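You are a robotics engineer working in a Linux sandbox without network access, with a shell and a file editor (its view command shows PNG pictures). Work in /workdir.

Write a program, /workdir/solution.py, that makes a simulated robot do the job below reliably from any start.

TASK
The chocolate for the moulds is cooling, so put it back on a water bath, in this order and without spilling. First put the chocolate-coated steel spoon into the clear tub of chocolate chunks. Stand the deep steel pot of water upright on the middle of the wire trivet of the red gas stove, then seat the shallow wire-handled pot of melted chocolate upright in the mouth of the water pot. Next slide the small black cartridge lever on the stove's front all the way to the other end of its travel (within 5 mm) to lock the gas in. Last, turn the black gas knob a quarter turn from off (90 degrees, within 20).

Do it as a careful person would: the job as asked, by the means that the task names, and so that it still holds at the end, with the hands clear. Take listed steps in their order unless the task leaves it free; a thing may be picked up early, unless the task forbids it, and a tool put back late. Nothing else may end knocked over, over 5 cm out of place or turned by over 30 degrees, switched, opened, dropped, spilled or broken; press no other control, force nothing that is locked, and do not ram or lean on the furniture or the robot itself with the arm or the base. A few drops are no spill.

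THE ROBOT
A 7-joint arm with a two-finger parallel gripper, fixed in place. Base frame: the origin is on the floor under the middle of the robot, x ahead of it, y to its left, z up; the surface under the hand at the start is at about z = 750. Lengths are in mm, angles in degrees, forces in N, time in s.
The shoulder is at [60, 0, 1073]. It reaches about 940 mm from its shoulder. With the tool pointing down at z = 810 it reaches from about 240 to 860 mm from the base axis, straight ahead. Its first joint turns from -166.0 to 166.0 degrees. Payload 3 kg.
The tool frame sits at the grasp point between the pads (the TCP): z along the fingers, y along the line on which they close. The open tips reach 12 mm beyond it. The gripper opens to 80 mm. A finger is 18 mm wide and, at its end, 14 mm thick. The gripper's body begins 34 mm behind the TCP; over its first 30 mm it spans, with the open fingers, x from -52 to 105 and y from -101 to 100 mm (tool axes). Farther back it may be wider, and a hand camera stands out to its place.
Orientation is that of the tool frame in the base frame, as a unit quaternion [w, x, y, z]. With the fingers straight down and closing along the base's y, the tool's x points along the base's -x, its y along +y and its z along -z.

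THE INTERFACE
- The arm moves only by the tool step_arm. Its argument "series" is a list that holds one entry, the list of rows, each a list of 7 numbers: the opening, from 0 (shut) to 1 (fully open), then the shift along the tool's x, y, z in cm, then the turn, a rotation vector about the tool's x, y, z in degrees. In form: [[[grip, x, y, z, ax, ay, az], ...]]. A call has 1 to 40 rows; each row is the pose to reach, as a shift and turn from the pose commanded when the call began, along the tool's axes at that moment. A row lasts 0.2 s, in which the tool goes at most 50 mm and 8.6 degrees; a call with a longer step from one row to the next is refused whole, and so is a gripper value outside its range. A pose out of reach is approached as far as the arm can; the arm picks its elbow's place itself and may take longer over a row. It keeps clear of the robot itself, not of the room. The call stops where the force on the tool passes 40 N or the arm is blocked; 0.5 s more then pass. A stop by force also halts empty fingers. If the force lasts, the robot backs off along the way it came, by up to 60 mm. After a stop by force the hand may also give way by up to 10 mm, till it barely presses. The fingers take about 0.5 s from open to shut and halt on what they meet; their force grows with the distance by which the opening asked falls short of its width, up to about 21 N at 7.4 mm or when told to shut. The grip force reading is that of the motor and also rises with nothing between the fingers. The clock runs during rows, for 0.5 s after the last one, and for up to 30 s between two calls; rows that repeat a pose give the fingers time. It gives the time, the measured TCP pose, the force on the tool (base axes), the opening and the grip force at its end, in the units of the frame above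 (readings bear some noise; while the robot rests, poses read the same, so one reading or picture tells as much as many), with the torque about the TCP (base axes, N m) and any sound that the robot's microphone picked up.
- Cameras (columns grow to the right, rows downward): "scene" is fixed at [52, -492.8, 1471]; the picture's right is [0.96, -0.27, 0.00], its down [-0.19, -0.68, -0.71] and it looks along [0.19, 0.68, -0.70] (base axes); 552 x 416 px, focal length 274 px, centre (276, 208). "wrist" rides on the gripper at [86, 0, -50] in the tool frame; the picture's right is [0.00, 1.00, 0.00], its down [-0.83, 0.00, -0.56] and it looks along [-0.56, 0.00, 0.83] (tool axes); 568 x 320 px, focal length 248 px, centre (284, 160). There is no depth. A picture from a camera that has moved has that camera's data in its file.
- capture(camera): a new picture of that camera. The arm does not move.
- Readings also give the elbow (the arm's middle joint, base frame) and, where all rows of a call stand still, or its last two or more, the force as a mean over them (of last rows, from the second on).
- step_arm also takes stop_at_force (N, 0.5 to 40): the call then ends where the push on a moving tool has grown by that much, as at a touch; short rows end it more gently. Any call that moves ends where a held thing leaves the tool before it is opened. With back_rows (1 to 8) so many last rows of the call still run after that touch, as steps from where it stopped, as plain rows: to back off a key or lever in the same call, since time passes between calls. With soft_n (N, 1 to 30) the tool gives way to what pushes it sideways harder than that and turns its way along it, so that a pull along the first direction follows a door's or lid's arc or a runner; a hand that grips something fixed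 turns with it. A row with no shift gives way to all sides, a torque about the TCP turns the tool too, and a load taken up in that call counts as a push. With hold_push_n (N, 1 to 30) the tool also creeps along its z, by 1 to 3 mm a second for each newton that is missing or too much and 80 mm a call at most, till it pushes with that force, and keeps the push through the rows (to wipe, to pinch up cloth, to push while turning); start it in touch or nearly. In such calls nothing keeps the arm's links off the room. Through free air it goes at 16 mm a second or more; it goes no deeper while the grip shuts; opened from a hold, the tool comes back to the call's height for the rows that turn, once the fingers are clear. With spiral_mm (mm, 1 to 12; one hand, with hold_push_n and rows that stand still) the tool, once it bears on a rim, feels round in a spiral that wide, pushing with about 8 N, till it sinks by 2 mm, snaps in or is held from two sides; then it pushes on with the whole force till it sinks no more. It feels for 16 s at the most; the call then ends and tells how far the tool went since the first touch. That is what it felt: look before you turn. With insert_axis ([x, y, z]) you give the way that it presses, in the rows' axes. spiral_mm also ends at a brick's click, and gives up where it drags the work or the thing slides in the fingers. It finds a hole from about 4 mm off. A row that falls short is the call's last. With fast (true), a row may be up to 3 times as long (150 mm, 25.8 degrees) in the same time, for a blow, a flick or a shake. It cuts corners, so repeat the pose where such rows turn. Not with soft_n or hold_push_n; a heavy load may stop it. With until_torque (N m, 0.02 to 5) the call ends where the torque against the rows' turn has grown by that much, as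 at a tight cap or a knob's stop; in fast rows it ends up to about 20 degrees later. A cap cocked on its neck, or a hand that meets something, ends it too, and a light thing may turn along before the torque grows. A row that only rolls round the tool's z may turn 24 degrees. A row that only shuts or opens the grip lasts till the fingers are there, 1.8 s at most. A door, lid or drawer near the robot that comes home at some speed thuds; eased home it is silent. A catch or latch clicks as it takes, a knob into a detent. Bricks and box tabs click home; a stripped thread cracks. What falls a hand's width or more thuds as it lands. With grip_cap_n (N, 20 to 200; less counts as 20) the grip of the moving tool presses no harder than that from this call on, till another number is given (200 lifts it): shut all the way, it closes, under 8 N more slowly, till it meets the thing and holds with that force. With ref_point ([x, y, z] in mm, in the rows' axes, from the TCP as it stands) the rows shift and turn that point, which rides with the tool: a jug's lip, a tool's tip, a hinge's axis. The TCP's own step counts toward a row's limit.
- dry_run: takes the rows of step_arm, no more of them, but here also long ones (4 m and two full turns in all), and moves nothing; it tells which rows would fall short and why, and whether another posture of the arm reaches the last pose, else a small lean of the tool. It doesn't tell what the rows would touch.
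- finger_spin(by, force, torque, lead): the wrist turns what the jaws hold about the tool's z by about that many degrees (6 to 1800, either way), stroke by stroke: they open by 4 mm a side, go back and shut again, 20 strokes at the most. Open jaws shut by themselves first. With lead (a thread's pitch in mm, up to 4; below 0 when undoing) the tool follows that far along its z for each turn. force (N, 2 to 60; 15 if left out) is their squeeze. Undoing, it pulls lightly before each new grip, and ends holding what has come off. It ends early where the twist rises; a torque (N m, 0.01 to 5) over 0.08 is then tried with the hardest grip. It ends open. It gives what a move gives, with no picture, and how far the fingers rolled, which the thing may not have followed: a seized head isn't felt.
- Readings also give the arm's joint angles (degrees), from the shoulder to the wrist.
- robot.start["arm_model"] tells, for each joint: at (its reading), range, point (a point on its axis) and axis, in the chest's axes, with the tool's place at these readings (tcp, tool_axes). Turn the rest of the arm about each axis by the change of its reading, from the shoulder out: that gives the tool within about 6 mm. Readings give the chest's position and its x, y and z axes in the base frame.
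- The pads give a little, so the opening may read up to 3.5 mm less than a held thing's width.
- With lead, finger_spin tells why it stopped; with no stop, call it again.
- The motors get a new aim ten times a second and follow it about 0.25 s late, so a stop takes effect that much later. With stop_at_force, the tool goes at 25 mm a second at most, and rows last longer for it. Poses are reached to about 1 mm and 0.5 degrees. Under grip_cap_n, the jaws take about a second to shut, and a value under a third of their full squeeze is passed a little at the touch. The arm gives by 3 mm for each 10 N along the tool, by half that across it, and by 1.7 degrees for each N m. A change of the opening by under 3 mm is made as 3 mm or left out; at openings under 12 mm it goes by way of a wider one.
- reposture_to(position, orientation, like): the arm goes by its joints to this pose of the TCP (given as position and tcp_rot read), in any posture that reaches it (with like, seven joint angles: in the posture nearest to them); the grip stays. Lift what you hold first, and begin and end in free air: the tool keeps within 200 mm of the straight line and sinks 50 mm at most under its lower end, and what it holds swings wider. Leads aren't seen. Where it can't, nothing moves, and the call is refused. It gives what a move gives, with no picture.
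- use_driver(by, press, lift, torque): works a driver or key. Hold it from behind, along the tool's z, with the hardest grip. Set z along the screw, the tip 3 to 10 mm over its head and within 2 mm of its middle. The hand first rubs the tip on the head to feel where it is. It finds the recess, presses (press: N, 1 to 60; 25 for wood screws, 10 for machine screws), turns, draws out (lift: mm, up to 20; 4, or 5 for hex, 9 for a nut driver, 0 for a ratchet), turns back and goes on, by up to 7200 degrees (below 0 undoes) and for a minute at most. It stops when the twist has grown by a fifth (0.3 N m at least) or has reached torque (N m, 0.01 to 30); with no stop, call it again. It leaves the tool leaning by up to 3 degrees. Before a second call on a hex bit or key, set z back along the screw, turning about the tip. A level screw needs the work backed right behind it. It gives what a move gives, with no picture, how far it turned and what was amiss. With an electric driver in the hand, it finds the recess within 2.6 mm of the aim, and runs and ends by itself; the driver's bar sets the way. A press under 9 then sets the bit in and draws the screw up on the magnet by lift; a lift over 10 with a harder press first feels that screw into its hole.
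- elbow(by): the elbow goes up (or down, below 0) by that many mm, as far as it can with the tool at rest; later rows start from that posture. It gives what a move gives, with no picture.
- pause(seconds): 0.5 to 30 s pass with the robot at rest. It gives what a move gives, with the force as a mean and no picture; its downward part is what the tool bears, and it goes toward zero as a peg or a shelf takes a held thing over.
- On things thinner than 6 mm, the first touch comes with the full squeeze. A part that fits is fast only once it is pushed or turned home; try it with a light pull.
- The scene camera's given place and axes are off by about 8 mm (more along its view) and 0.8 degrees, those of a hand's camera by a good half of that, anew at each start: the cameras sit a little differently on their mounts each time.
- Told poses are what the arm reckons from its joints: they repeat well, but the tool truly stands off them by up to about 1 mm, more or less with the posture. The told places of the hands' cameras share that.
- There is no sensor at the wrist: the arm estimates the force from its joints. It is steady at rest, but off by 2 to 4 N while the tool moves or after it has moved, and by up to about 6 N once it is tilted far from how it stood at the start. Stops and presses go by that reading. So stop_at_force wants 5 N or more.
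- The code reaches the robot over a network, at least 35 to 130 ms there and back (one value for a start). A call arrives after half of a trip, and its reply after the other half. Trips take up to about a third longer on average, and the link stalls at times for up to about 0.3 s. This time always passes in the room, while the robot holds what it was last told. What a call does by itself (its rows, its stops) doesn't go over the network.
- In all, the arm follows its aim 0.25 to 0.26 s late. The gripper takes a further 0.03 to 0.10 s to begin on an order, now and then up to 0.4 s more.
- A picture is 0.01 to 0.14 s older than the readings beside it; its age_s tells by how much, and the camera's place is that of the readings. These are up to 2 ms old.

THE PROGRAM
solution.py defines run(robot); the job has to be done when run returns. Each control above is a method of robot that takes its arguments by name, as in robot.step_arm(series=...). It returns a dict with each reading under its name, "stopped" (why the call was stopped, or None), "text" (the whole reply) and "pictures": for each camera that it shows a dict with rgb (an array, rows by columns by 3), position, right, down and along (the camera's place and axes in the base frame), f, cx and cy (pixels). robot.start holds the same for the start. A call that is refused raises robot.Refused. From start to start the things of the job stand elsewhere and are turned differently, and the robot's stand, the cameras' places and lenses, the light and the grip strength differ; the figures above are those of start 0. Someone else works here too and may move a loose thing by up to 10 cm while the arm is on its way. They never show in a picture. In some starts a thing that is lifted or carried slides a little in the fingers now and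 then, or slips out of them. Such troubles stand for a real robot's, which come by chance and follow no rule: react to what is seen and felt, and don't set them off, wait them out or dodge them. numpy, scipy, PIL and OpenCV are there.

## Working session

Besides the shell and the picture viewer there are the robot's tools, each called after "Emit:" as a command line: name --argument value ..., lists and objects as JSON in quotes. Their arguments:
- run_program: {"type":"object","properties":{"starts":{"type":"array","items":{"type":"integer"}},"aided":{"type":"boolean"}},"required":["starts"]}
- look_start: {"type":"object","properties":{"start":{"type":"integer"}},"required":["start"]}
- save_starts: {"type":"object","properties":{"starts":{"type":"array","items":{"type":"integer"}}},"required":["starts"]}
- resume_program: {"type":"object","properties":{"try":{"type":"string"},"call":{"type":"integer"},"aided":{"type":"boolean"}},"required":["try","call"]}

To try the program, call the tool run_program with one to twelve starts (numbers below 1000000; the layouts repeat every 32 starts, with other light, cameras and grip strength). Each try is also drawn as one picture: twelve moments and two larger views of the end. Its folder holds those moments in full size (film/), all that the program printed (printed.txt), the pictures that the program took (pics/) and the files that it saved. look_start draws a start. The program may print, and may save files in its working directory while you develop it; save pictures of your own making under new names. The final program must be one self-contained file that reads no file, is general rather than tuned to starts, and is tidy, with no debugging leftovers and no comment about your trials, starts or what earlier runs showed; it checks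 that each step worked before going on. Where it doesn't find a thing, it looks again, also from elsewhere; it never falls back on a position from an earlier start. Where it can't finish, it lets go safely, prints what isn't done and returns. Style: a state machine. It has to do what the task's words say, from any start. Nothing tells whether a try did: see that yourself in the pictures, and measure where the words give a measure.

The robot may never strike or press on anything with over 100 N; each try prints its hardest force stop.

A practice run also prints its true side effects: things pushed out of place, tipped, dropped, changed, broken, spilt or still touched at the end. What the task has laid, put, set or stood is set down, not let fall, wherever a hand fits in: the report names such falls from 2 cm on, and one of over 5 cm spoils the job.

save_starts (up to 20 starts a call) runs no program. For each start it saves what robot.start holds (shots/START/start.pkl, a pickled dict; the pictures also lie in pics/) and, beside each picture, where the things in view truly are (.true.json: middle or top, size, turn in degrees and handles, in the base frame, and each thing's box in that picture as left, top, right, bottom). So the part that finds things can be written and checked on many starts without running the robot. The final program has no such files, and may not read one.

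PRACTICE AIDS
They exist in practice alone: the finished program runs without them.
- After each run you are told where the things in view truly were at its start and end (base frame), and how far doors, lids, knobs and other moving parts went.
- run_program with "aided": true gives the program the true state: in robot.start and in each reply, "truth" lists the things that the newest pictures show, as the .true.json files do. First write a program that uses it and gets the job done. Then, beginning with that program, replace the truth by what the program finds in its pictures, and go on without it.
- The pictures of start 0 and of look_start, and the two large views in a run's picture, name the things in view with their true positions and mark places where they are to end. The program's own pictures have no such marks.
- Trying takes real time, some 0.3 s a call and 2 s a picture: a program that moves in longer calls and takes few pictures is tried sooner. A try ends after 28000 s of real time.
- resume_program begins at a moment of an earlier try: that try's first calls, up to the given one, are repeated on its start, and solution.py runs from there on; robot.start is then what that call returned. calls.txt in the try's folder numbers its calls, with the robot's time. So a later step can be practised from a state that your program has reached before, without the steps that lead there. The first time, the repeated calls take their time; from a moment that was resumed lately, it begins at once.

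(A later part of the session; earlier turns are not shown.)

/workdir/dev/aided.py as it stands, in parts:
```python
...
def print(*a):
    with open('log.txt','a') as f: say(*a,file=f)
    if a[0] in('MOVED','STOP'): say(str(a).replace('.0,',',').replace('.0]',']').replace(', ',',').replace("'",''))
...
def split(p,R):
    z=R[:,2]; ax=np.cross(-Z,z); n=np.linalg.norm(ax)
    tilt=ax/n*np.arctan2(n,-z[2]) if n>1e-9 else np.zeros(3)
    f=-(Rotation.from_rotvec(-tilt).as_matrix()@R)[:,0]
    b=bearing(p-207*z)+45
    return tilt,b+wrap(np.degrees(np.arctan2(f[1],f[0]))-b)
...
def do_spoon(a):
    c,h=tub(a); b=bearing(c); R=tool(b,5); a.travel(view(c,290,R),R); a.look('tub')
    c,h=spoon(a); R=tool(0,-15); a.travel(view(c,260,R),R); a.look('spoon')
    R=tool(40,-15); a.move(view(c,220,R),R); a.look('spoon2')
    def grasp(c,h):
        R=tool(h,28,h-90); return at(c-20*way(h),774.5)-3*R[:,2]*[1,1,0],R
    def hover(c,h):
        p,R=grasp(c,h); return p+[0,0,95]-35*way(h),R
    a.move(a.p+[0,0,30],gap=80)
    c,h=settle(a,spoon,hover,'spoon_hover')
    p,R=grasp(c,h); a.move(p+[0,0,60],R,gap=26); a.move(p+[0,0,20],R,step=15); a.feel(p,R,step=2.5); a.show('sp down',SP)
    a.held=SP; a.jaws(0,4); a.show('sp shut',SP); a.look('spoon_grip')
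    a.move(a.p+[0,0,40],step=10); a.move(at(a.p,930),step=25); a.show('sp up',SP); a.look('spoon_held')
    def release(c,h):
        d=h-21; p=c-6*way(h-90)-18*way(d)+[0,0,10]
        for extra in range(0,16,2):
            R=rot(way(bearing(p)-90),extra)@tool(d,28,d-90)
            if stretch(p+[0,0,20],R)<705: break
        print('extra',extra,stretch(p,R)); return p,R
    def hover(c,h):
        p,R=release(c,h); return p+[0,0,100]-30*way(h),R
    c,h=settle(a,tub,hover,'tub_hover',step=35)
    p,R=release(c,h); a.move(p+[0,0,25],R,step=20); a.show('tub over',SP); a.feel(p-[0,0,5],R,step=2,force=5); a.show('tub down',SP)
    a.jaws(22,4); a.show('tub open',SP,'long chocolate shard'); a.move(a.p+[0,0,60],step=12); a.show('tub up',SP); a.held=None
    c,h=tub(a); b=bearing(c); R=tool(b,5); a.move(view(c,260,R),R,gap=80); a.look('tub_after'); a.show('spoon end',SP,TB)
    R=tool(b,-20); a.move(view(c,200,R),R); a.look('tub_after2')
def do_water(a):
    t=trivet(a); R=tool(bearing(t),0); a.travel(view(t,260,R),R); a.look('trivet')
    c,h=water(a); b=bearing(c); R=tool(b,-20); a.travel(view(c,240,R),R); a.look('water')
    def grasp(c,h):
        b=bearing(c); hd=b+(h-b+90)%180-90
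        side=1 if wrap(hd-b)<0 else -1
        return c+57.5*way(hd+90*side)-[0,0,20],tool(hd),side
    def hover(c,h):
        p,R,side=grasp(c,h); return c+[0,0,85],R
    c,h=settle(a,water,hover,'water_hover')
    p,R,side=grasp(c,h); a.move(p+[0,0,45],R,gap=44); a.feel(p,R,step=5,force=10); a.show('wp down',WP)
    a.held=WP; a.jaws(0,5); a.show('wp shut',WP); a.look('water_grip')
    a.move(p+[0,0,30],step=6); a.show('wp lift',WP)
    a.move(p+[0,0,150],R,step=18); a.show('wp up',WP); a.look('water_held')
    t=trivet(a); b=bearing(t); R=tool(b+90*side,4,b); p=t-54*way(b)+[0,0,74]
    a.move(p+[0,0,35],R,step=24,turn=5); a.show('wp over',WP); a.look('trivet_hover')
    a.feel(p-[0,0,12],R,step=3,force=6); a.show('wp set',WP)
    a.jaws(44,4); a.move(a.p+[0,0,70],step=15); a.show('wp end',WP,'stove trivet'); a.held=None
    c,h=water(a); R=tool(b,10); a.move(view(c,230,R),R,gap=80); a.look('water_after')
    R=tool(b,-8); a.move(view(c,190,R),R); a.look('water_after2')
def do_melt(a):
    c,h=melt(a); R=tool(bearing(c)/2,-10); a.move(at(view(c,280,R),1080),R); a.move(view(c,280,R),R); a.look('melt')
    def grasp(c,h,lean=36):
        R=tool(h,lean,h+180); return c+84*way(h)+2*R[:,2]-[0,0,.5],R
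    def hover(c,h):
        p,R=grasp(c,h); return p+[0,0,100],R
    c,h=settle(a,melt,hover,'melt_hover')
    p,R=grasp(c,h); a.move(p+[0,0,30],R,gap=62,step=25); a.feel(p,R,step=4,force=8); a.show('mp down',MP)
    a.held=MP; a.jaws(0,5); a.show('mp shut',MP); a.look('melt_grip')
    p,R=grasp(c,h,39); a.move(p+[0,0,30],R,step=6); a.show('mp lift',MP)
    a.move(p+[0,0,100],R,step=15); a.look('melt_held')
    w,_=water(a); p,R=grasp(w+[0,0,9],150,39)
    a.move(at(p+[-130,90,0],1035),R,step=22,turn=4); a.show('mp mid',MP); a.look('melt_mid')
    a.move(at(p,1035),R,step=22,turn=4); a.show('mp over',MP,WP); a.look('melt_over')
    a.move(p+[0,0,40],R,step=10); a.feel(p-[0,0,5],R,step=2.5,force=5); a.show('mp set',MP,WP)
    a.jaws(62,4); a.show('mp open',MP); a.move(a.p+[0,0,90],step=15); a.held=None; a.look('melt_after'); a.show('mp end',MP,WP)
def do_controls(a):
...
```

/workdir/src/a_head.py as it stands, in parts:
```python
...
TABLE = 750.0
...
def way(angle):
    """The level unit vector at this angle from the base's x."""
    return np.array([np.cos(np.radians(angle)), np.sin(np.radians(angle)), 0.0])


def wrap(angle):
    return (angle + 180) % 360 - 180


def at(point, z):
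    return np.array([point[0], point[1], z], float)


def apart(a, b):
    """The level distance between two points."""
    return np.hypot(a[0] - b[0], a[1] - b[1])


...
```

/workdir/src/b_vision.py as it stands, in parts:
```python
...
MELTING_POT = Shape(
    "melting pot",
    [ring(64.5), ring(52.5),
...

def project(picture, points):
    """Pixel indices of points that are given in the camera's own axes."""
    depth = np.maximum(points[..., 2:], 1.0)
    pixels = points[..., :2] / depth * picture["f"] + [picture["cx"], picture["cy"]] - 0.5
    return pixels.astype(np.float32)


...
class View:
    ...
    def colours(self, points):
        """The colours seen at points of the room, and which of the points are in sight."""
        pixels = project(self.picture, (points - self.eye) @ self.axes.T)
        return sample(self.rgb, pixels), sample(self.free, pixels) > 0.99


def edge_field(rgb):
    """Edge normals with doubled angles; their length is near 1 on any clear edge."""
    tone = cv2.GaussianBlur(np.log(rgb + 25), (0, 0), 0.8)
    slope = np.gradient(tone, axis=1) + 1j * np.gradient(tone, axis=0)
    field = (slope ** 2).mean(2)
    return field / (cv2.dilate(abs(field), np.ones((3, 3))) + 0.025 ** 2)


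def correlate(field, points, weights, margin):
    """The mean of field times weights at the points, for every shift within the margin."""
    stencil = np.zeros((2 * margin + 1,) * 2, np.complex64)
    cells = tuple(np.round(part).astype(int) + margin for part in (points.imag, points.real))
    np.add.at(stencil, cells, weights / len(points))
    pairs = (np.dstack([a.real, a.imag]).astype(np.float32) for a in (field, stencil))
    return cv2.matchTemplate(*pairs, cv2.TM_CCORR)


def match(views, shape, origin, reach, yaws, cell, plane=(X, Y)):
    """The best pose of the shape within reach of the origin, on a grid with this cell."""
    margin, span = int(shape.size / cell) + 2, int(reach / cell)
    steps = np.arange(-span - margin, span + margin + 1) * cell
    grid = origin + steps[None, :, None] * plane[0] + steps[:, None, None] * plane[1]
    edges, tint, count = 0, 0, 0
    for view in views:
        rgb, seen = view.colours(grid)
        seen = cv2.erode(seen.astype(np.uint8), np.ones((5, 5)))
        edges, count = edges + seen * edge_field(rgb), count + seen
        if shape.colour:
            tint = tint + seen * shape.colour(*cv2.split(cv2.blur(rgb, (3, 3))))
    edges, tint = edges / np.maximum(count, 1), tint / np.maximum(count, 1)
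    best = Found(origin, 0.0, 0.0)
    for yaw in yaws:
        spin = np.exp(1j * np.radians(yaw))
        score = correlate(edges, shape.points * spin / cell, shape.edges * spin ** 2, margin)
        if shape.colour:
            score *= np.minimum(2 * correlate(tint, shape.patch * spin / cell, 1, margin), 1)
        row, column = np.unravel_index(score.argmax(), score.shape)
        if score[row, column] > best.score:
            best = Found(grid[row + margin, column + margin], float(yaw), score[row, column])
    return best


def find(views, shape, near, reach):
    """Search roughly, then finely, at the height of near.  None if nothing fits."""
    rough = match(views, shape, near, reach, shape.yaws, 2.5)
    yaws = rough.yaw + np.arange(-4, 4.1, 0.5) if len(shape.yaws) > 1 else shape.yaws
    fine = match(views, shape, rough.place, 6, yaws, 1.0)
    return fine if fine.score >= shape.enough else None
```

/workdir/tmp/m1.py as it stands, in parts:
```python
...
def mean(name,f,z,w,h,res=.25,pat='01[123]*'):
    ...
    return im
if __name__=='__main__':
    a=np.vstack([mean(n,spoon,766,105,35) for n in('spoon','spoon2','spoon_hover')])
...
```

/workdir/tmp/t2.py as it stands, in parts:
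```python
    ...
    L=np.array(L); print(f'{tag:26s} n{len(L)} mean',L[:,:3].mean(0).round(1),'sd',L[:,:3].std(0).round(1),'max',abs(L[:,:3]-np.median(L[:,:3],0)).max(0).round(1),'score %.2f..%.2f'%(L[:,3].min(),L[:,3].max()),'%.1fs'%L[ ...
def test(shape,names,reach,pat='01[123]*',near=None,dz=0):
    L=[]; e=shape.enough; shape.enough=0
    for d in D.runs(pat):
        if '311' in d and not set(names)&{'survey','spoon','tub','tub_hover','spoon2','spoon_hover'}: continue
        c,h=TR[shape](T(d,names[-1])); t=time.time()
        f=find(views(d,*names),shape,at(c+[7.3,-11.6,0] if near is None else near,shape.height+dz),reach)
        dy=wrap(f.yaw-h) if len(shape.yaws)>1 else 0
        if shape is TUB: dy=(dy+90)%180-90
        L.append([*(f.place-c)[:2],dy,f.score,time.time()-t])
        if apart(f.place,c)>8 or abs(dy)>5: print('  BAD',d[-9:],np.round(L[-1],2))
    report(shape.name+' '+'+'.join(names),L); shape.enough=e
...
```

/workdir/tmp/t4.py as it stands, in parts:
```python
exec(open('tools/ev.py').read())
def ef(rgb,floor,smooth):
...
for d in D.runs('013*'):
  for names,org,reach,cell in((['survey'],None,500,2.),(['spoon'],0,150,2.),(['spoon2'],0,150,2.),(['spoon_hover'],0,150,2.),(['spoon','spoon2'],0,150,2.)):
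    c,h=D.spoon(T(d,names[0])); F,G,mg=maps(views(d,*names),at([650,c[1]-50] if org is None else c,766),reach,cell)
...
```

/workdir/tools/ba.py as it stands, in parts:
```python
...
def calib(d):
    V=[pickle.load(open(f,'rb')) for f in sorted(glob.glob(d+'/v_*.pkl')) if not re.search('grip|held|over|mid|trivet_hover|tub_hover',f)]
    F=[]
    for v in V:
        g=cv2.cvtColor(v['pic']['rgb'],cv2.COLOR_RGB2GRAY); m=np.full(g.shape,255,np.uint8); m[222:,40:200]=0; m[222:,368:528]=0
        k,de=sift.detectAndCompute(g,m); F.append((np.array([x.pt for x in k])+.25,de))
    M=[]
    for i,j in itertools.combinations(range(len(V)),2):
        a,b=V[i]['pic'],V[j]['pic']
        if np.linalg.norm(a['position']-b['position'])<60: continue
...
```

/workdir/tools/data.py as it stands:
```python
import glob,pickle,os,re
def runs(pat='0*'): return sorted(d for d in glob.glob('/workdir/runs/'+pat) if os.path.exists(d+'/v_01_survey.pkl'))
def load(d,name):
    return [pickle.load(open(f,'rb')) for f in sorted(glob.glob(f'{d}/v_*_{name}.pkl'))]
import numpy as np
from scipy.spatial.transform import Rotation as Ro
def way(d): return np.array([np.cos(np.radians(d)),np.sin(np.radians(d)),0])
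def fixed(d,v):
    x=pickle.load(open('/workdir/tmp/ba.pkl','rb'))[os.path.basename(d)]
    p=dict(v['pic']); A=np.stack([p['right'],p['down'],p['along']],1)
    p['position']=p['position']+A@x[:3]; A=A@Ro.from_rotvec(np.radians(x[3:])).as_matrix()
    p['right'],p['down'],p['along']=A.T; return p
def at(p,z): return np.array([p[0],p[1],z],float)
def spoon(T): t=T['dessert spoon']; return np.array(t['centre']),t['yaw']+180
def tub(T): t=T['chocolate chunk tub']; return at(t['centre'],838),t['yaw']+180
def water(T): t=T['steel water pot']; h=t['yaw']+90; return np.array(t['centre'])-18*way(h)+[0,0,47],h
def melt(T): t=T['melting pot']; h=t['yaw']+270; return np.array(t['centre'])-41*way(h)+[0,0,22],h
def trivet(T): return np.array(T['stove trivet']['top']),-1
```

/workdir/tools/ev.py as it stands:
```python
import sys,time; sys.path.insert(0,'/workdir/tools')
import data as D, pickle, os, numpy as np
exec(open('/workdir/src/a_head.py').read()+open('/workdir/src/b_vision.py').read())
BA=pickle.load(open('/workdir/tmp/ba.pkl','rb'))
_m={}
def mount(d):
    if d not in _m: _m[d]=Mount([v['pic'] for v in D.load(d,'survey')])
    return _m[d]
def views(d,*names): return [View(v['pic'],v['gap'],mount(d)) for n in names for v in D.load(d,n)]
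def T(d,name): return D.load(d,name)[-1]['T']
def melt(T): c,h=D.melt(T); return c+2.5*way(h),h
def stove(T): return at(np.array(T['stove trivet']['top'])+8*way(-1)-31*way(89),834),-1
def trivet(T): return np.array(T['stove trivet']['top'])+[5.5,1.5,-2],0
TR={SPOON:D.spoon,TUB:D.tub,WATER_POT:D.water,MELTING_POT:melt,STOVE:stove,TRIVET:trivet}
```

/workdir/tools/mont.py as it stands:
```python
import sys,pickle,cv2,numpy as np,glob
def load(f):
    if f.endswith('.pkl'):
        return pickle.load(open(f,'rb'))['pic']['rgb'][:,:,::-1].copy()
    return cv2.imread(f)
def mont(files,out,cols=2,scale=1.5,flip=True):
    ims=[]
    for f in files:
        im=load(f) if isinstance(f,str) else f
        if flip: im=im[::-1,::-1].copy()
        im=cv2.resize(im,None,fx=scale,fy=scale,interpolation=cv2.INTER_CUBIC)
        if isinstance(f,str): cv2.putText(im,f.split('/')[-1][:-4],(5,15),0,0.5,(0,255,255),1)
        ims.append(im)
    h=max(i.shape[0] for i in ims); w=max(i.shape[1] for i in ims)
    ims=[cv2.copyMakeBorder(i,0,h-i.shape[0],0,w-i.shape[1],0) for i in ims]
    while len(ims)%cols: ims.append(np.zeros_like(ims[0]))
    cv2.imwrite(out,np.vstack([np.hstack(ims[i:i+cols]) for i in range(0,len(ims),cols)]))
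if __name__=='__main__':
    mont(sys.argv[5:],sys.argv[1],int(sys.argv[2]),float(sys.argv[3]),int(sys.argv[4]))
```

```bash
cd /workdir && cat > tmp/t6.py <<'E'
exec(open('tools/ev.py').read())
np.set_printoptions(linewidth=220,suppress=True,precision=0)
for d in D.runs('01[123]*'):
    if '311' in d: continue
    s=d[-9:]
    for nm,key in((('spoon_held','tub_hover'),'dessert spoon'),(('water_held','trivet_hover'),'steel water pot'),(('melt_held','melt_mid','melt_over'),'melting pot')):
        s+=' |'
        for n in nm:
            v=D.load(d,n)
            if not v: continue
            v=v[-1]; t=v['T'][key]; s+=' %s t%d g%.1f'%(((np.array(t['centre'])-v['p'])@v['R']).round().astype(int).tolist(),t.get('tilt',0),v['gap'])
    print(s.replace(', ',','))
E
python3 tmp/t6.py
```

```text
11_start0 | [-20,6,4] t62 g1.9 [-23,7,4] t62 g1.9 | [-19,-53,31] t5 g4.4 [-18,-53,37] t1 g4.4 | [21,0,40] t6 g35.7 [19,-1,45] t4 g35.3 [18,-1,46] t4 g35.3
12_start1 | [-19,6,4] t63 g1.9 [-19,6,3] t63 g1.9 | [-19,52,30] t5 g4.4 [-18,52,32] t1 g4.4 | [20,0,39] t6 g35.9 [20,0,39] t6 g35.9 [20,0,38] t6 g35.9
12_start2 | [-20,7,3] t63 g1.6 [-19,6,4] t63 g1.6 | [-19,52,32] t4 g4.3 [-19,52,30] t1 g4.3 | [20,0,40] t5 g35.6 [20,-1,40] t6 g35.6 [20,0,40] t5 g35.6
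12_start3 | [-20,7,4] t62 g2.0 [-19,6,3] t60 g2.0 | [-18,-53,31] t4 g4.7 [-19,-52,31] t0 g4.7 | [21,0,40] t6 g35.5 [22,1,40] t6 g35.5 [21,0,40] t6 g35.5
12_start4 | [-18,6,4] t61 g1.6 [-18,6,4] t58 g1.6 | [20,51,31] t4 g4.3 [18,52,34] t1 g4.3 | [22,0,39] t7 g35.5 [22,0,39] t7 g35.5 [22,1,39] t6 g35.5
12_start5 | [-19,7,3] t63 g1.6 [-20,7,3] t63 g1.6 | [-19,-53,31] t4 g4.5 [-19,-52,31] t1 g4.5 | [21,-1,40] t6 g35.5 [21,-1,41] t6 g35.5 [22,-1,40] t6 g35.5
12_start6 | [-19,7,3] t62 g1.8 [-19,6,3] t63 g1.8 | [18,-53,36] t4 g4.6 [17,-52,36] t0 g4.6 | [21,0,40] t5 g35.6 [21,0,40] t5 g35.6 [21,0,41] t6 g35.6
12_start7 | [-19,7,4] t63 g1.6 [-19,7,3] t59 g1.6 | [-18,-53,32] t4 g4.4 [-19,-53,32] t0 g4.4 | [21,0,40] t6 g35.4 [21,-1,41] t6 g35.4 [21,-1,40] t6 g35.4
12_start8 | [-20,7,3] t63 g1.9 [-19,6,3] t63 g1.9 | [-18,53,30] t4 g4.6 [-20,53,30] t0 g4.6 | [22,0,40] t6 g35.6 [21,0,40] t6 g35.6 [21,0,40] t6 g35.6
start1018 | [-20,7,3] t63 g1.9 [-19,6,2] t63 g1.9 | [19,54,31] t4 g4.4 [19,53,32] t1 g4.4 | [22,0,40] t6 g35.5 [22,0,40] t6 g35.5 [22,0,44] t5 g35.1
_start109 | [-19,6,3] t62 g1.8 [-20,6,3] t62 g1.8 | [-19,52,31] t4 g4.4 [-19,52,31] t0 g4.4 | [20,-1,40] t5 g35.6 [20,0,41] t5 g35.6 [17,-1,46] t2 g35.2
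start1119 | [-20,6,4] t63 g1.8 [-19,6,4] t63 g1.8 | [20,-53,30] t4 g4.4 [18,-52,31] t1 g4.4 | [21,0,41] t6 g35.6 [21,0,40] t6 g35.6 [21,0,40] t6 g35.6
start1220 | [-20,6,4] t62 g1.9 [-19,6,4] t58 g1.9 | [19,52,31] t4 g4.4 [19,52,36] t0 g4.4 | [21,0,41] t6 g35.5 [21,1,41] t5 g35.5 [22,0,41] t6 g35.5
_start210 | [-19,6,2] t63 g1.7 [-20,7,3] t62 g1.7 | [-19,52,30] t4 g4.5 [-19,53,31] t0 g4.5 | [21,-1,39] t6 g35.6 [21,-1,40] t6 g35.6 [20,-1,39] t6 g35.6
_start412 | [-19,6,4] t62 g1.8 [-19,6,3] t62 g1.8 | [-19,52,31] t5 g4.5 [-18,52,31] t1 g4.5 | [21,-1,39] t5 g35.7 [21,-1,40] t6 g35.7 [20,-1,39] t6 g35.7
_start513 | [-20,6,4] t62 g1.7 [-19,6,4] t62 g1.7 | [-18,53,32] t4 g4.5 [-19,52,32] t0 g4.5 | [22,0,41] t6 g35.3 [22,0,41] t5 g35.3 [22,0,40] t6 g35.3
_start614 | [-20,6,4] t63 g1.8 [-19,6,3] t62 g1.8 | [18,-53,31] t4 g4.5 [19,-52,31] t0 g4.5 | [21,0,40] t6 g35.7 [21,1,40] t6 g35.7 [20,1,39] t6 g35.7
_start715 | [-20,7,4] t63 g1.8 [-19,7,5] t62 g1.8 | [19,52,32] t4 g4.6 [18,52,31] t1 g4.6 | [21,0,40] t6 g35.6 [22,0,40] t6 g35.6 [21,0,40] t6 g35.6
_start816 | [-19,6,3] t63 g1.4 [-19,7,3] t62 g1.4 | [-18,-53,31] t4 g4.3 [-19,-52,31] t0 g4.3 | [21,1,41] t6 g35.3 [21,1,41] t5 g35.3 [21,0,40] t6 g35.3
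_start917 | [-20,6,5] t62 g1.8 [-20,6,5] t62 g1.8 | [-18,52,31] t4 g4.4 [-19,52,31] t0 g4.4 | [22,0,40] t6 g35.6 [21,0,39] t6 g35.6 [23,0,40] t6 g35.6
```

```bash
cd /workdir && cp src/b_vision.py tmp/b_vision_old.py && python3 - <<'E'
s=open('src/b_vision.py').read()
mount=s[s.index('def project(picture'):s.index('def edge_field')]
new='''

# ------------------------------------------------- maps of a flattened picture

def edges(rgb):
    """Edge normals with doubled angles; their length is near 1 on any clear edge."""
    field = (slopes(rgb, 0.8) ** 2).mean(2)
    return field / (cv2.dilate(abs(field), np.ones((3, 3))) + 0.025 ** 2)


def faint_edges(rgb, floor=0.025):
    """Like edges, but averaged over a few cells, so that only steady directions count."""
    squares = slopes(rgb, 0.7) ** 2
    real, imag, power = (cv2.GaussianBlur(part.mean(2), (0, 0), 0.8)
                         for part in (squares.real, squares.imag, abs(squares)))
    return (real + 1j * imag) / (cv2.dilate(power, np.ones((3, 3))) + floor ** 2)


def bold_edges(rgb):
    return faint_edges(rgb, 0.08)


def slopes(rgb, blur):
    tone = cv2.GaussianBlur(np.log(rgb + 25), (0, 0), blur)
    return np.gradient(tone, axis=1) + 1j * np.gradient(tone, axis=0)


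def slim(rgb):
    """Near 1 on narrow things that differ from what lies round them."""
    tone = np.clip(100 * np.log(rgb / 25 + 1), 0, 255).astype(np.uint8)
    change = ((tone.astype(np.float32) - cv2.medianBlur(tone, 15)) ** 2).sum(2)
    return change / (change + 45 ** 2)


def brown(rgb):
    r, g, b = cv2.split(cv2.blur(rgb, (3, 3)))
    return (r < 145) & (r > 1.06 * g) & (r < 1.5 * g) & (g > 1.06 * b) & (r < 2.1 * b + 10)


def grey(rgb):
    r, _, b = cv2.split(cv2.blur(rgb, (3, 3)))
    return (r < b + 8) & (b < 1.4 * r + 8)


def red(rgb):
    r, g, b = cv2.split(cv2.blur(rgb, (3, 3)))
    return (r > 1.8 * g) & (r > 1.5 * b) & (b > 0.85 * g)


# ------------------------------------------------------------------ shapes
# Points in a thing's own plane are complex numbers.

Cue = namedtuple("Cue", "field points weights order")
Shape = namedtuple("Shape", "name height enough yaws cues verdict cell")
Found = namedtuple("Found", "place yaw score")


def path(*corners):
    """Points about 1 mm apart on the line through the corners."""
    corners = np.array(corners, complex)
    along = np.r_[0, np.cumsum(abs(np.diff(corners)))]
    return np.interp(np.linspace(0, along[-1], int(along[-1]) + 2), along, corners)


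def ring(radius):
    return radius * np.exp(2j * np.pi * np.linspace(0, 1, int(2 * np.pi * radius)))


def rounded_box(half, radius):
    arc = np.exp(0.5j * np.pi * np.linspace(0, 1, 12))
    quarter = half - radius * (1 + 1j) + radius * arc
    side = np.r_[quarter, -quarter[::-1].conj()]
    return path(*side, *-side, side[0])


def mirrored(*lines):
    return [*lines, *(line.conj() for line in lines)]


def wires(*lines):
    """Both edges of 3.4 mm wires along these lines."""
    return [line + side * np.gradient(line) / abs(np.gradient(line))
            for line in lines for side in (1.7j, -1.7j)]


def outline(*lines, field=edges, slant=0.0):
    """A cue: edges run along these lines.  With slant, oblique stretches weigh more."""
    tangents = np.concatenate([np.gradient(line) for line in lines])
    normals = -(tangents / abs(tangents)) ** 2
    return Cue(field, np.concatenate(lines), normals - slant * normals.conj(), 2)


def patch(field, *lines):
    """A cue: the map is set under these lines."""
    return Cue(field, np.concatenate(lines), 1, 0)


def outlined(border, colour=1):
    return border * np.minimum(2 * colour, 1)


def spoonlike(handle, bowl, narrow, narrow_beside, coated, brown_beside):
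    """A slim handle and an oval bowl of chocolate, and not the border of a mould."""
    form = np.cbrt(np.prod(np.maximum([handle, bowl, narrow - narrow_beside], 0), axis=0))
    return form * np.minimum(1.3 * coated, 1) * (1 - 0.6 * brown_beside)


ANY_YAW = range(-180, 180, 4)
BOWL = path(-26.5, -25 + 6j, -21 + 11.5j, -14 + 16j, -4 + 18.5j, 6 + 17.5j, 16 + 13.5j, 24 + 7j, 28)
SPOON = Shape("spoon", TABLE + 16, 0.21, range(-180, 180, 3), [
    outline(*mirrored(path(-80 + 4.5j, -72 + 5j, -45 + 4j, -15 + 2.3j, 5 + 1.6j, 31 + 2j)),
            field=bold_edges),
    outline(*mirrored(60 + BOWL), field=faint_edges, slant=0.67),
    patch(slim, *mirrored(path(-82 + 2j, -72 + 4j, -45 + 3j, -15 + 1.5j, 5 + 1j, 31 + 1j))),
    patch(slim, *mirrored(path(-82 + 13j, 25 + 9j), path(-92, -104))),
    patch(brown, *mirrored(60 + 0.7 * BOWL)),
    patch(brown, *mirrored(path(-80 + 14j, 10 + 10j)))], spoonlike, 2.0)
TUB = Shape("tub", TABLE + 87, 0.3, range(0, 180, 4), [
    outline(rounded_box(94.5 + 69j, 27), rounded_box(89.5 + 63j, 22)),
    patch(brown, ring(25))], outlined, 1.0)
WATER_POT = Shape("water pot", TABLE + 94, 0.28, [0], [
    outline(ring(64.3), ring(56.5)), patch(grey, ring(40))], outlined, 1.0)
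STRAP = Shape("water pot's handle", TABLE + 85, 0.2, ANY_YAW, [
    outline(*mirrored(path(68 + 7j, 88 + 7j)))], outlined, 1.0)
MELTING_POT = Shape("melting pot", TABLE + 56, 0.26, ANY_YAW, [
    outline(ring(64.5), ring(52.5),
            *wires(*mirrored(path(66 + 16j, 122 + 12.5j, 160 + 13j), path(-66 + 14j, -90 + 14j)))),
    patch(brown, ring(40))], outlined, 1.0)
TRIVET = Shape("trivet", TABLE + 113, 0.28, [0], [
    outline(*wires(ring(20), ring(56), ring(104.5)))], outlined, 1.0)
STOVE = Shape("stove", TABLE + 84, 0.28, range(-60, 61, 3), [  # x points to its back
    outline(path(-127 + 156j, -127 - 156j, 127 - 156j, 127 + 156j, -127 + 156j),
            path(-127 - 89j, 127 - 89j), path(-108 + 115j, -108 - 72j), -79 - 125j + ring(9)),
    patch(red, path(-100 - 105j, 110 - 105j), path(-110 + 142j, 110 + 142j))], outlined, 1.0)
PANEL = Shape("control panel", TABLE + 48, 0.2, [0], [  # from the front, about the knob's axis
    outline(path(-51 - 34j, -39.5 + 33j), path(-30 + 38j, 68 + 38j), path(74 + 30j, 74 - 34j),
            path(-50 - 34j, 72 - 34j), path(53.3 + 22j, 53.3 - 19j), path(58.3 + 22j, 58.3 - 19j))],
    outlined, 0.5)


# ------------------------------------------------------------------ vision

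'''+mount+'''def correlate(field, points, weights, margin):
    """The mean of field times weights at the points, for every shift within the margin."""
    stencil = np.zeros((2 * margin + 1,) * 2, np.complex64)
    cells = tuple(np.round(part).astype(int) + margin for part in (points.imag, points.real))
    np.add.at(stencil, cells, weights / len(points))
    parts = (np.real, np.imag) if np.iscomplexobj(field) else (np.real,)
    return sum(cv2.matchTemplate(np.float32(part(field)), np.float32(part(stencil)), cv2.TM_CCORR)
               for part in parts)


def match(views, shape, origin, reach, yaws, cell, plane=(X, Y)):
    """The best pose of the shape within reach of the origin, on a grid with this cell."""
    margin = int(max(abs(cue.points).max() for cue in shape.cues) / cell) + 2
    span = int(reach / cell) + margin
    steps = np.arange(-span, span + 1) * cell
    grid = origin + steps[None, :, None] * plane[0] + steps[:, None, None] * plane[1]
    maps, count = {cue.field: 0 for cue in shape.cues}, 0
    for view in views:
        rgb, seen = view.colours(grid)
        seen = cv2.erode(seen.astype(np.uint8), np.ones((5, 5)))
        maps, count = {field: maps[field] + seen * field(rgb) for field in maps}, count + seen
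    maps = {field: maps[field] / np.maximum(count, 1) for field in maps}
    best = Found(origin, 0.0, 0.0)
    for yaw in yaws:
        spin = np.exp(1j * np.radians(yaw))
        score = shape.verdict(*(
            correlate(maps[cue.field], cue.points * spin / cell, cue.weights * spin ** cue.order, margin)
            for cue in shape.cues))
        row, column = np.unravel_index(score.argmax(), score.shape)
        if score[row, column] > best.score:
            best = Found(grid[row + margin, column + margin], float(yaw), score[row, column])
    return best


def refine(views, shape, guess):
    """The shape's pose close to the guess, or None if it does not fit there."""
    yaws = guess.yaw + (np.arange(-4, 4.1, 0.5) if len(shape.yaws) > 1 else np.zeros(1))
    found = match(views, shape, guess.place, 8, yaws, shape.cell)
    return found if found.score >= shape.enough else None


def find(views, shape, near, reach):
    """Search roughly, then finely, at the height of near."""
    return refine(views, shape, match(views, shape, near, reach, shape.yaws, 2.0))
'''
open('src/b_vision.py','w').write(new)
e=open('tools/ev.py').read()
e=e.replace("TR={SPOON:D.spoon,TUB:D.tub,WATER_POT:D.water,MELTING_POT:melt,STOVE:stove,TRIVET:trivet}","TR={SPOON.name:D.spoon,TUB.name:D.tub,WATER_POT.name:D.water,MELTING_POT.name:melt,STOVE.name:stove,TRIVET.name:trivet}")
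open('tools/ev.py','w').write(e)
E
cat > tmp/t2.py <<'E'
exec(open('tools/ev.py').read())
def report(tag,L):
    L=np.array(L); print(f'{tag:26s} n{len(L)} mean',L[:,:3].mean(0).round(1),'sd',L[:,:3].std(0).round(1),'max',abs(L[:,:3]-np.median(L[:,:3],0)).max(0).round(1),'score %.2f..%.2f'%(L[:,3].min(),L[:,3].max()),'%.1fs'%L[:,4].mean(),flush=True)
def test(shape,names,reach,pat='01[123]*',near=None,dz=0,guess=False):
    L=[]; shape=shape._replace(enough=0)
    for d in D.runs(pat):
        if '311' in d and not set(names)&{'survey','spoon','tub','tub_hover','spoon2','spoon_hover'}: continue
        c,h=TR[shape.name](T(d,names[-1])); t=time.time()
        if guess: f=refine(views(d,*names),shape,Found(at(c+[2.3,-1.6,0],shape.height+dz),h+1.2,0))
        else: f=find(views(d,*names),shape,at(c+[7.3,-11.6,0] if near is None else near,shape.height+dz),reach)
        dy=wrap(f.yaw-h) if len(shape.yaws)>1 else 0
        if shape.name=='tub': dy=(dy+90)%180-90
        L.append([*(f.place-c)[:2],dy,f.score,time.time()-t])
        if apart(f.place,c)>8 or abs(dy)>5: print('  BAD',d[-9:],np.round(L[-1],2))
    report(shape.name+' '+'+'.join(names),L)
if __name__=='__main__':
    for s,n in((SPOON,'spoon'),(TUB,'tub'),(WATER_POT,'water'),(MELTING_POT,'melt'),(TRIVET,'trivet'),(STOVE,'trivet')):
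        test(s,[n],130)
    for s,n in((SPOON,'spoon_hover'),(TUB,'tub_hover'),(WATER_POT,'water_hover'),(MELTING_POT,'melt_hover')): test(s,[n],130,guess=True)
    test(SPOON,['spoon2'],130,'013*')
    for n in('water_after','water_after2'): test(WATER_POT,[n],130,'013*',dz=115)
    test(STOVE,['water_after'],130,'013*')
    test(MELTING_POT,['melt_after'],130,dz=163)
    for s in(SPOON,TUB,WATER_POT,MELTING_POT,TRIVET,STOVE): test(s,['survey'],650,'013*',near=[600,0])
E
timeout 570 python3 tmp/t2.py
```

```text
spoon spoon                n21 mean [ 2.3 -0.1  1.6] sd [1.2 1.8 0.6] max [4. 6. 2.] score 0.29..0.37 0.4s
tub tub                    n21 mean [ 0.9  0.2 -0.2] sd [1.3 0.9 0.5] max [3.  2.  1.5] score 0.53..0.79 0.1s
water pot water            n20 mean [ 0.2 -0.2  0. ] sd [1.1 0.8 0. ] max [2. 2. 0.] score 0.53..0.71 0.0s
melting pot melt           n20 mean [ 1.1  0.3 -0.1] sd [1.3 0.8 0.3] max [2.  2.  0.5] score 0.50..0.58 0.6s
trivet trivet              n20 mean [1.1 0.3 0. ] sd [1.  0.9 0. ] max [2. 2. 0.] score 0.53..0.67 0.0s
stove trivet               n20 mean [ 1.4 -0.5 -0.2] sd [1.4 1.8 0.5] max [3.  3.  1.2] score 0.53..0.61 0.5s
spoon spoon_hover          n21 mean [ 1.1 -3.   1.6] sd [1.  1.3 0.6] max [2. 4. 1.] score 0.35..0.47 0.1s
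tub tub_hover              n21 mean [ 0.   0.4 -0. ] sd [0.7 1.1 0.5] max [1.  3.  1.5] score 0.37..0.59 0.1s
water pot water_hover      n20 mean [ 0.3 -0.2  0. ] sd [1.2 0.7 0. ] max [2.  1.5 0. ] score 0.50..0.73 0.0s
melting pot melt_hover     n20 mean [-0.2  0.4  0.3] sd [1.  1.1 0.3] max [3.  3.  0.5] score 0.51..0.59 0.1s
spoon spoon2               n12 mean [ 1.1 -1.6  0.5] sd [1.3 0.8 1. ] max [2.  2.  1.5] score 0.37..0.47 0.4s
water pot water_after      n11 mean [0.8 0.2 0. ] sd [1.2 1.1 0. ] max [2. 2. 0.] score 0.55..0.66 0.0s
water pot water_after2     n11 mean [1.2 0.  0. ] sd [1.2 1.1 0. ] max [2. 2. 0.] score 0.51..0.71 0.0s
stove water_after          n11 mean [0.9 0.3 0.2] sd [3.3 2.  0.5] max [7. 3. 1.] score 0.28..0.38 0.5s
melting pot melt_after     n20 mean [ 0.3  0.4 -0.2] sd [0.7 1.2 0.5] max [1. 3. 1.] score 0.39..0.45 0.6s
spoon survey               n12 mean [ 1.7 -0.3  0.4] sd [2.1 1.9 0.6] max [4.  6.  1.5] score 0.26..0.39 4.1s
tub survey                 n12 mean [-0.1  0.3 -0.3] sd [3.4 1.  0.4] max [7.5 2.  1. ] score 0.50..0.59 0.8s
water pot survey           n12 mean [ 0.5 -0.4  0. ] sd [1.5 1.1 0. ] max [3.4 2.1 0. ] score 0.41..0.52 0.3s
melting pot survey         n12 mean [ 0.5 -0.3 -1.3] sd [2.9 1.2 0.9] max [7.5 2.  2. ] score 0.32..0.42 2.1s
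trivet survey              n12 mean [1.6 0.3 0. ] sd [2.  1.3 0. ] max [5. 3. 0.] score 0.39..0.50 0.3s
  BAD start1119 [ 6.54 -4.87  0.5   0.43  1.37]
stove survey               n12 mean [ 2.8  0.2 -0.2] sd [2.8 2.9 0.4] max [5.  5.5 1. ] score 0.41..0.56 1.3s
```

```bash
cd /workdir && cat > tmp/t7.py <<'E'
exec(open('tools/ev.py').read())
np.set_printoptions(linewidth=220,suppress=True,precision=2)
RUNS=[d for d in D.runs('01[123]*') if '311' not in d]
def false(shape,names,ref,dz=0,reach=130):
    L=[]
    for d in RUNS:
        V=views(d,*names)
        if not V: continue
        c=ref(d); L.append(find(V,shape._replace(enough=0),at(c,shape.height+dz),reach).score)
    print('false',shape.name,names,dz,np.sort(L)[-4:])
tv=lambda d:trivet(T(d,'trivet'))[0]
false(WATER_POT,['trivet'],tv,115); false(WATER_POT,['trivet'],tv,0); false(WATER_POT,['water_after'],tv,0); false(WATER_POT,['melt_after'],tv,115)
false(MELTING_POT,['water_after'],tv,163);false(MELTING_POT,['trivet'],tv,0)
mp=lambda d:melt(T(d,'melt'))[0]
false(WATER_POT,['melt'],mp); false(SPOON,['melt'],mp); false(TUB,['melt'],lambda d:mp(d)-[50,0,0],reach=60); false(SPOON,['tub_after'],lambda d:D.tub(T(d,'tub'))[0])
false(SPOON,['panel_top'],lambda d:D.spoon(T(d,'spoon'))[0]); false(TRIVET,['melt'],mp); false(STOVE,['melt'],mp)
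for names,dz in((['water'],0),(['water_hover'],0),(['water','water_hover'],0),(['water_after'],115),(['survey'],0)):
    L=[]
    for d in RUNS:
        V=views(d,*names)
        if not V: continue
        c,h=D.water(T(d,names[0])); f=find(V,WATER_POT,at(c,844+dz),20)
        s=match(V,STRAP,f.place-[0,0,9],2,STRAP.yaws,1.)
        o=match(V,STRAP,f.place-[0,0,9],2,[y for y in STRAP.yaws if abs(wrap(y-h))>20],1.)
        L.append([wrap(s.yaw-h),s.score,o.score])
    print(names); print(np.array(L).T)
E
python3 tmp/t7.py
```

```text
false water pot ['trivet'] 115 [0.34 0.35 0.35 0.36]
false water pot ['trivet'] 0 [0.3  0.34 0.34 0.35]
false water pot ['water_after'] 0 [0.2  0.2  0.2  0.21]
false water pot ['melt_after'] 115 [0.23 0.23 0.25 0.34]
false melting pot ['water_after'] 163 [0.06 0.06 0.07 0.07]
false melting pot ['trivet'] 0 [0.03 0.03 0.03 0.03]
false water pot ['melt'] 0 [0.16 0.17 0.18 0.21]
false spoon ['melt'] 0 [0.32 0.32 0.34 0.36]
false tub ['melt'] 0 [0.21 0.22 0.22 0.25]
false spoon ['tub_after'] 0 [0.3  0.31 0.34 0.36]
false spoon ['panel_top'] 0 [0.17 0.18 0.18 0.18]
false trivet ['melt'] 0 [0.1 0.1 0.1 0.1]
false stove ['melt'] 0 [0.16 0.16 0.17 0.17]
['water']
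[[ -1.     2.     2.     1.     1.    -3.     1.    -2.    -1.     0.    34.    -1.     1.     1.     1.     2.     1.    -1.   129.     1.  ]
 [  0.33   0.39   0.42   0.26   0.71   0.34   0.52   0.28   0.5    0.62   0.52   0.35   0.63   0.23   0.29   0.53   0.62   0.34   0.62   0.4 ]
 [  0.18   0.17   0.17   0.19   0.15   0.22   0.27   0.18   0.21   0.48   0.52   0.24   0.18   0.18   0.19   0.18   0.27   0.2    0.62   0.1 ]]
['water_hover']
[[-137.    122.    138.    113.      1.   -131.     97.    -98.    -33.   -120.     38.     -1.      1.    137.     -3.   -142.    -75.   -161.    141.   -139.  ]
 [   0.18    0.26    0.1     0.48    0.25    0.21    0.44    0.2     0.26    0.6     0.48    0.43    0.24    0.22    0.14    0.18    0.4     0.37    0.51    0.25]
 [   0.18    0.26    0.1     0.48    0.22    0.21    0.44    0.2     0.26    0.6     0.48    0.27    0.18    0.22    0.13    0.18    0.4     0.37    0.51    0.25]]
['water', 'water_hover']
[[  -1.      2.      2.    113.      1.   -131.      1.     -2.     -1.      0.     34.     -1.      1.   -175.      1.      2.      1.     -1.    141.      9.  ]
 [   0.21    0.17    0.25    0.25    0.64    0.15    0.47    0.18    0.2     0.56    0.36    0.4     0.56    0.13    0.22    0.23    0.54    0.36    0.34    0.18]
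 [   0.15    0.16    0.09    0.25    0.12    0.15    0.25    0.12    0.13    0.4     0.36    0.11    0.14    0.13    0.17    0.16    0.18    0.16    0.34    0.13]]
['water_after']
[[ 3.   -1.    7.    2.    3.    2.   -2.    1.   11.    4.   -2.   -4.    4.   -2.   11.   -2.   -2.    2.    3.    8.  ]
 [ 0.43  0.36  0.46  0.38  0.34  0.34  0.32  0.31  0.45  0.44  0.39  0.39  0.25  0.44  0.29  0.43  0.32  0.34  0.45  0.44]
 [ 0.23  0.24  0.21  0.22  0.31  0.2   0.19  0.3   0.22  0.22  0.25  0.38  0.24  0.23  0.21  0.28  0.22  0.26  0.21  0.22]]
['survey']
[[ -1.     2.     2.   -55.     1.    -3.     1.    -2.     3.   -24.     2.    -1.     1.     1.     1.     2.     1.    -1.    -3.     1.  ]
 [  0.15   0.5    0.51   0.27   0.75   0.5    0.62   0.33   0.38   0.26   0.18   0.3    0.59   0.11   0.22   0.54   0.6    0.74   0.23   0.34]
 [  0.12   0.11   0.19   0.27   0.14   0.06   0.32   0.22   0.14   0.26   0.07   0.16   0.15   0.08   0.09   0.13   0.21   0.12   0.16   0.14]]
```

```bash
cd /workdir && cat > tmp/t8.py <<'E'
exec(open('tools/ev.py').read())
from mont import mont
RUNS=[d for d in D.runs('01[123]*') if '311' not in d]
ims=[]
for d in RUNS:
    V=views(d,'water'); c,h=D.water(T(d,'water')); st=np.arange(-125,126)
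    g=at(c,835)+st[None,:,None]*way(h)+st[:,None,None]*way(h+90)
    rgb,seen=V[0].colours(g); ims.append(np.clip(rgb*seen[...,None]*1.3,0,255).astype(np.uint8)[:,:,::-1].copy())
for d in RUNS[:2]:
  for nm,ref in(('melt',melt(T(d,'melt'))[0]),('tub_after',D.tub(T(d,'tub'))[0])):
    V=views(d,nm); f=find(V,SPOON,at(ref,766),130); st=np.arange(-125,126); h=f.yaw
    g=f.place+st[None,:,None]*way(h)+st[:,None,None]*way(h+90)
    rgb,seen=V[0].colours(g); ims.append(np.clip(rgb*seen[...,None]*1.3,0,255).astype(np.uint8)[:,:,::-1].copy())
mont(ims,'tmp/m.png',6,1.0,0)
E
python3 tmp/t8.py
```

```text
(no output)
```

View /workdir/tmp/m.png

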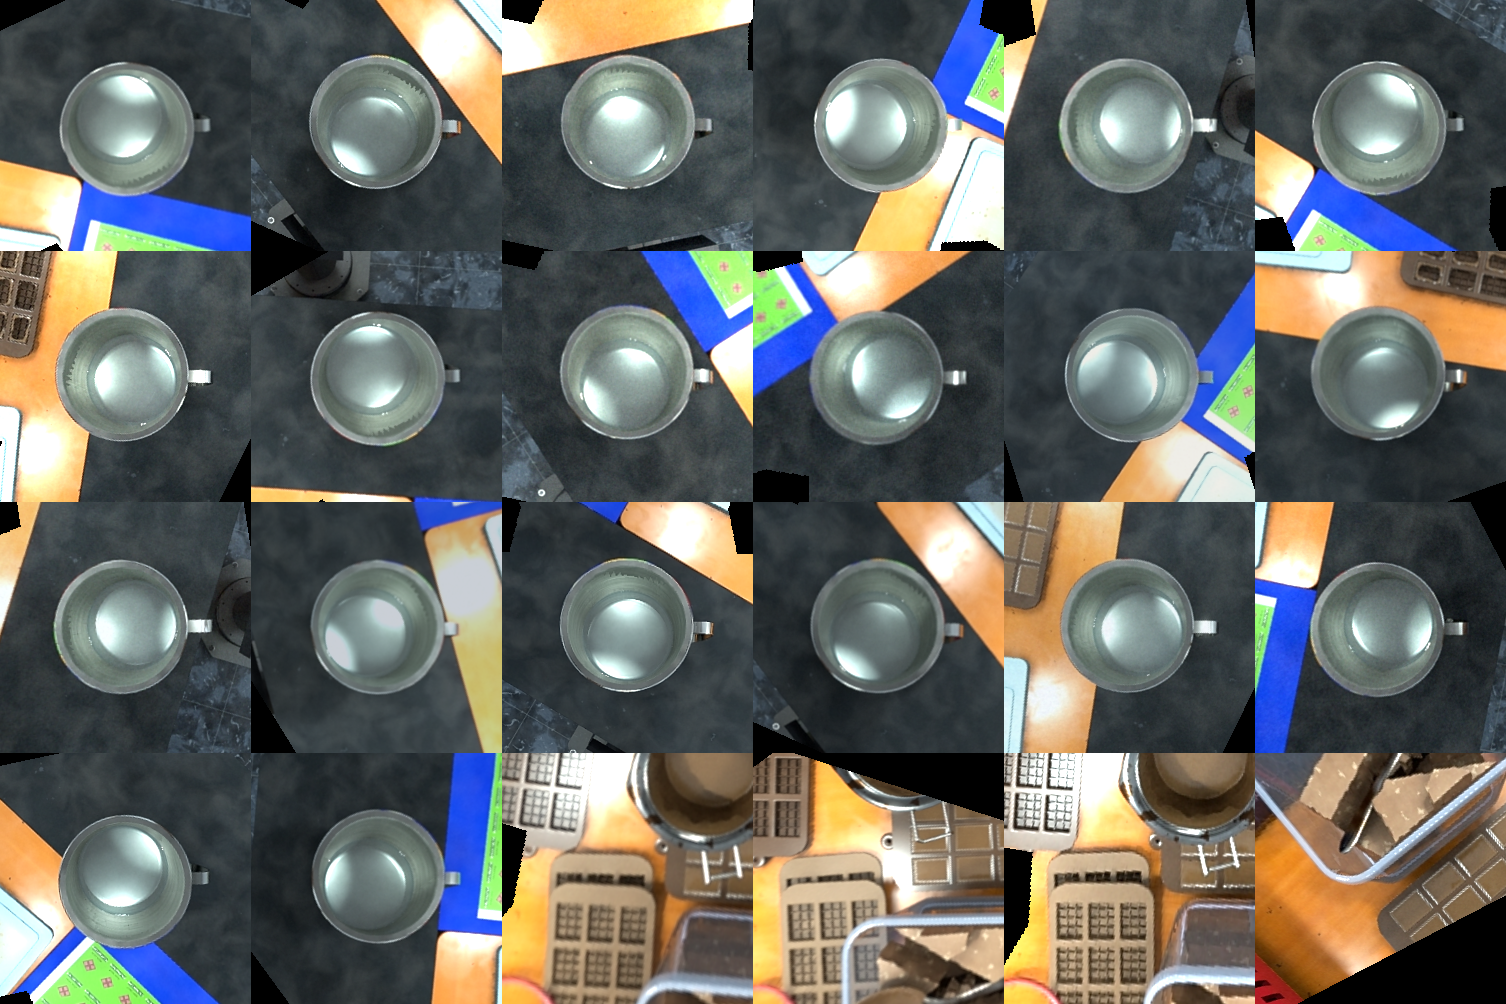

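```bash
cd /workdir && cat > tmp/t7.py <<'E'
exec(open('tools/ev.py').read())
np.set_printoptions(linewidth=220,suppress=True,precision=2)
RUNS=[d for d in D.runs('01[123]*') if '311' not in d]
def tab(views,rim):
    spins=np.exp(1j*np.radians(np.arange(-180,180,2)))[:,None]
    total=0
    for v in views:
        tones=[];ok=True
        for line in (path(70+3j,82+3j,82-3j,70-3j),path(70+12j,82+12j),path(70-12j,82-12j),path(98-5j,98+5j)):
            p=spins*line; rgb,seen=v.colours(rim-9*Z+p.real[...,None]*X+p.imag[...,None]*Y); tones.append(np.log(rgb+25).mean(1)); ok=ok&seen.all(1)
        t,l,r,e=tones; n=lambda a:np.linalg.norm(a,axis=1)
        total=total+ok*np.minimum((n(t-l)+n(t-r)-n(l-r))/2,n(t-e))
    return total
S2=Shape("h",0,0,ANY_YAW,[outline(path(70+7j,84+7j)),outline(path(70-7j,84-7j)),outline(path(86+5j,86-5j))],lambda a,b,c:np.sqrt(np.maximum(a,0)*np.maximum(b,0))*(1+c)/2,1.)
for names,dz in((['water'],0),(['water','water_hover'],0),(['water_after'],115),(['survey'],0),(['survey','water'],0)):
    L=[]
    for d in RUNS:
        V=views(d,*names)
        if not V: continue
        c,h=D.water(T(d,names[0])); f=find(V,WATER_POT,at(c,844+dz),20)
        s=match(V,S2,f.place-[0,0,9],2,STRAP.yaws,1.)
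        o=match(V,S2,f.place-[0,0,9],2,[y for y in STRAP.yaws if abs(wrap(y-h))>20],1.)
        t=tab(V,f.place); a=np.arange(-180,180,2)
        L.append([wrap(s.yaw-h),s.score/o.score,wrap(a[t.argmax()]-h),t[abs(wrap(a-h))<10].max()/t[abs(wrap(a-h))>20].max()])
    print(names); print(np.array(L).T.round(1))
E
python3 tmp/t7.py
```

```text
['water']
[[  -1.     2.    -2.    41.     1.     1.     1.    -2.     3.     0.     2.    -1.     1.     1.     1.     2.     1.    -1.   129.     1. ]
 [   2.4    4.6    4.3    1.     8.4    2.8    4.1    3.3    7.     3.9    1.8    3.5    4.5    2.     2.6    6.5    6.7    2.8    1.     7.8]
 [  -1.     4.     0.  -169.     1.    -1.     1.     0.    -3.     0.     0.     1.     1.  -175.    -1.    -2.     1.    -1.     1.     1. ]
 [   1.9    3.8    4.6    0.2   12.9    2.7    9.6    2.4    3.5    7.8    4.2    6.1   14.1    0.6   10.5    3.1    9.3    4.1    1.9    8. ]]
['water', 'water_hover']
[[  -1.     2.     2.   -63.     1.     1.     1.    -2.    -1.     0.    34.    -1.     1.  -175.     1.     2.     1.    -1.   141.     1. ]
 [   1.4    1.5    3.1    1.     7.7    2.     4.     2.1    2.4    3.5    1.     6.5    5.6    1.     1.5    3.2    6.3    5.     1.     1.7]
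 [  -3.    -2.     0.     3.     1.     1.     1.    -2.    -3.    -2.     0.     1.     1.     1.     1.     4.     1.    -1.     1.     1. ]
 [   2.5    3.5    3.8    2.1    9.5    3.5    4.9    3.2    3.7    4.2    2.8    4.6   10.3    1.1   10.4    2.8    5.1    1.9    2.2    1.6]]
['water_after']
[[   3.    -1.    -1.     2.     3.     2.    -2.     1.    -1.     4.    -2.    -4.     4.    -2.    -5.    -2.    -2.     2.     3.    -4. ]
 [   5.5    3.7    2.8    3.3    4.6    2.7    3.3    4.7    4.9    2.8    4.2    3.1    3.8    4.8    3.9    3.7    2.9    2.7    4.3    4. ]
 [   1.   -55.    -3.     2.     3.     2.    -4.     3.    -3.    14.    -2.  -146.     2.    -4.    -3.    -2.    -4.     4.   141.    -2. ]
 [   1.5    0.9    1.7    1.6    1.1    1.4    1.6    1.     2.2    0.7    1.1    0.7    1.7    2.2    1.1    1.2    1.8    1.8    0.6    1.7]]
['survey']
[[-81.    2.    2.  -59.    1.   -3.    1.   -2.    3.  -24.    2.   -1.    1.    1.    1.    2.    1.   -1.   -3.    1. ]
 [  1.    7.7   4.4   1.    6.1   9.2   3.7   4.3   2.3   1.    2.4   2.7   4.8   3.4   3.9   5.5   5.1   9.5   1.9   5.5]
 [ -3.    2.    8.    9.   -1.   -1.    1.    0.    1.    0.    2.   19.   -1.    1.    1.    2.    3.   -1.  161.    3. ]
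 [  2.2   2.3   1.8   4.3   7.6   4.8   4.    4.    3.8   1.    1.8   1.6   4.6   6.4  16.4   2.7   4.8   3.8   0.8   5.1]]
['survey', 'water']
[[-1.   2.   2.  -3.   1.   1.   1.  -2.   3.   0.   2.  -1.   1.   1.   1.   2.   1.  -1.   1.   1. ]
 [ 4.3  7.3  5.2  1.   5.9  7.4  3.9  5.8  8.3  2.   3.8  3.6  7.8  4.4  4.4  8.5  6.7  7.9  1.7  8.8]
 [-3.   2.   0.   9.   1.  -1.   1.   0.   1.  -2.   0.   1.  -1.   1.   1.   2.   3.  -1.  -1.   1. ]
 [ 2.9  2.9  3.   2.3 18.9  4.1  8.   3.9  4.5  4.2  3.1  5.4  9.7  4.6 18.2  3.   7.   6.5  1.8  7.4]]
```

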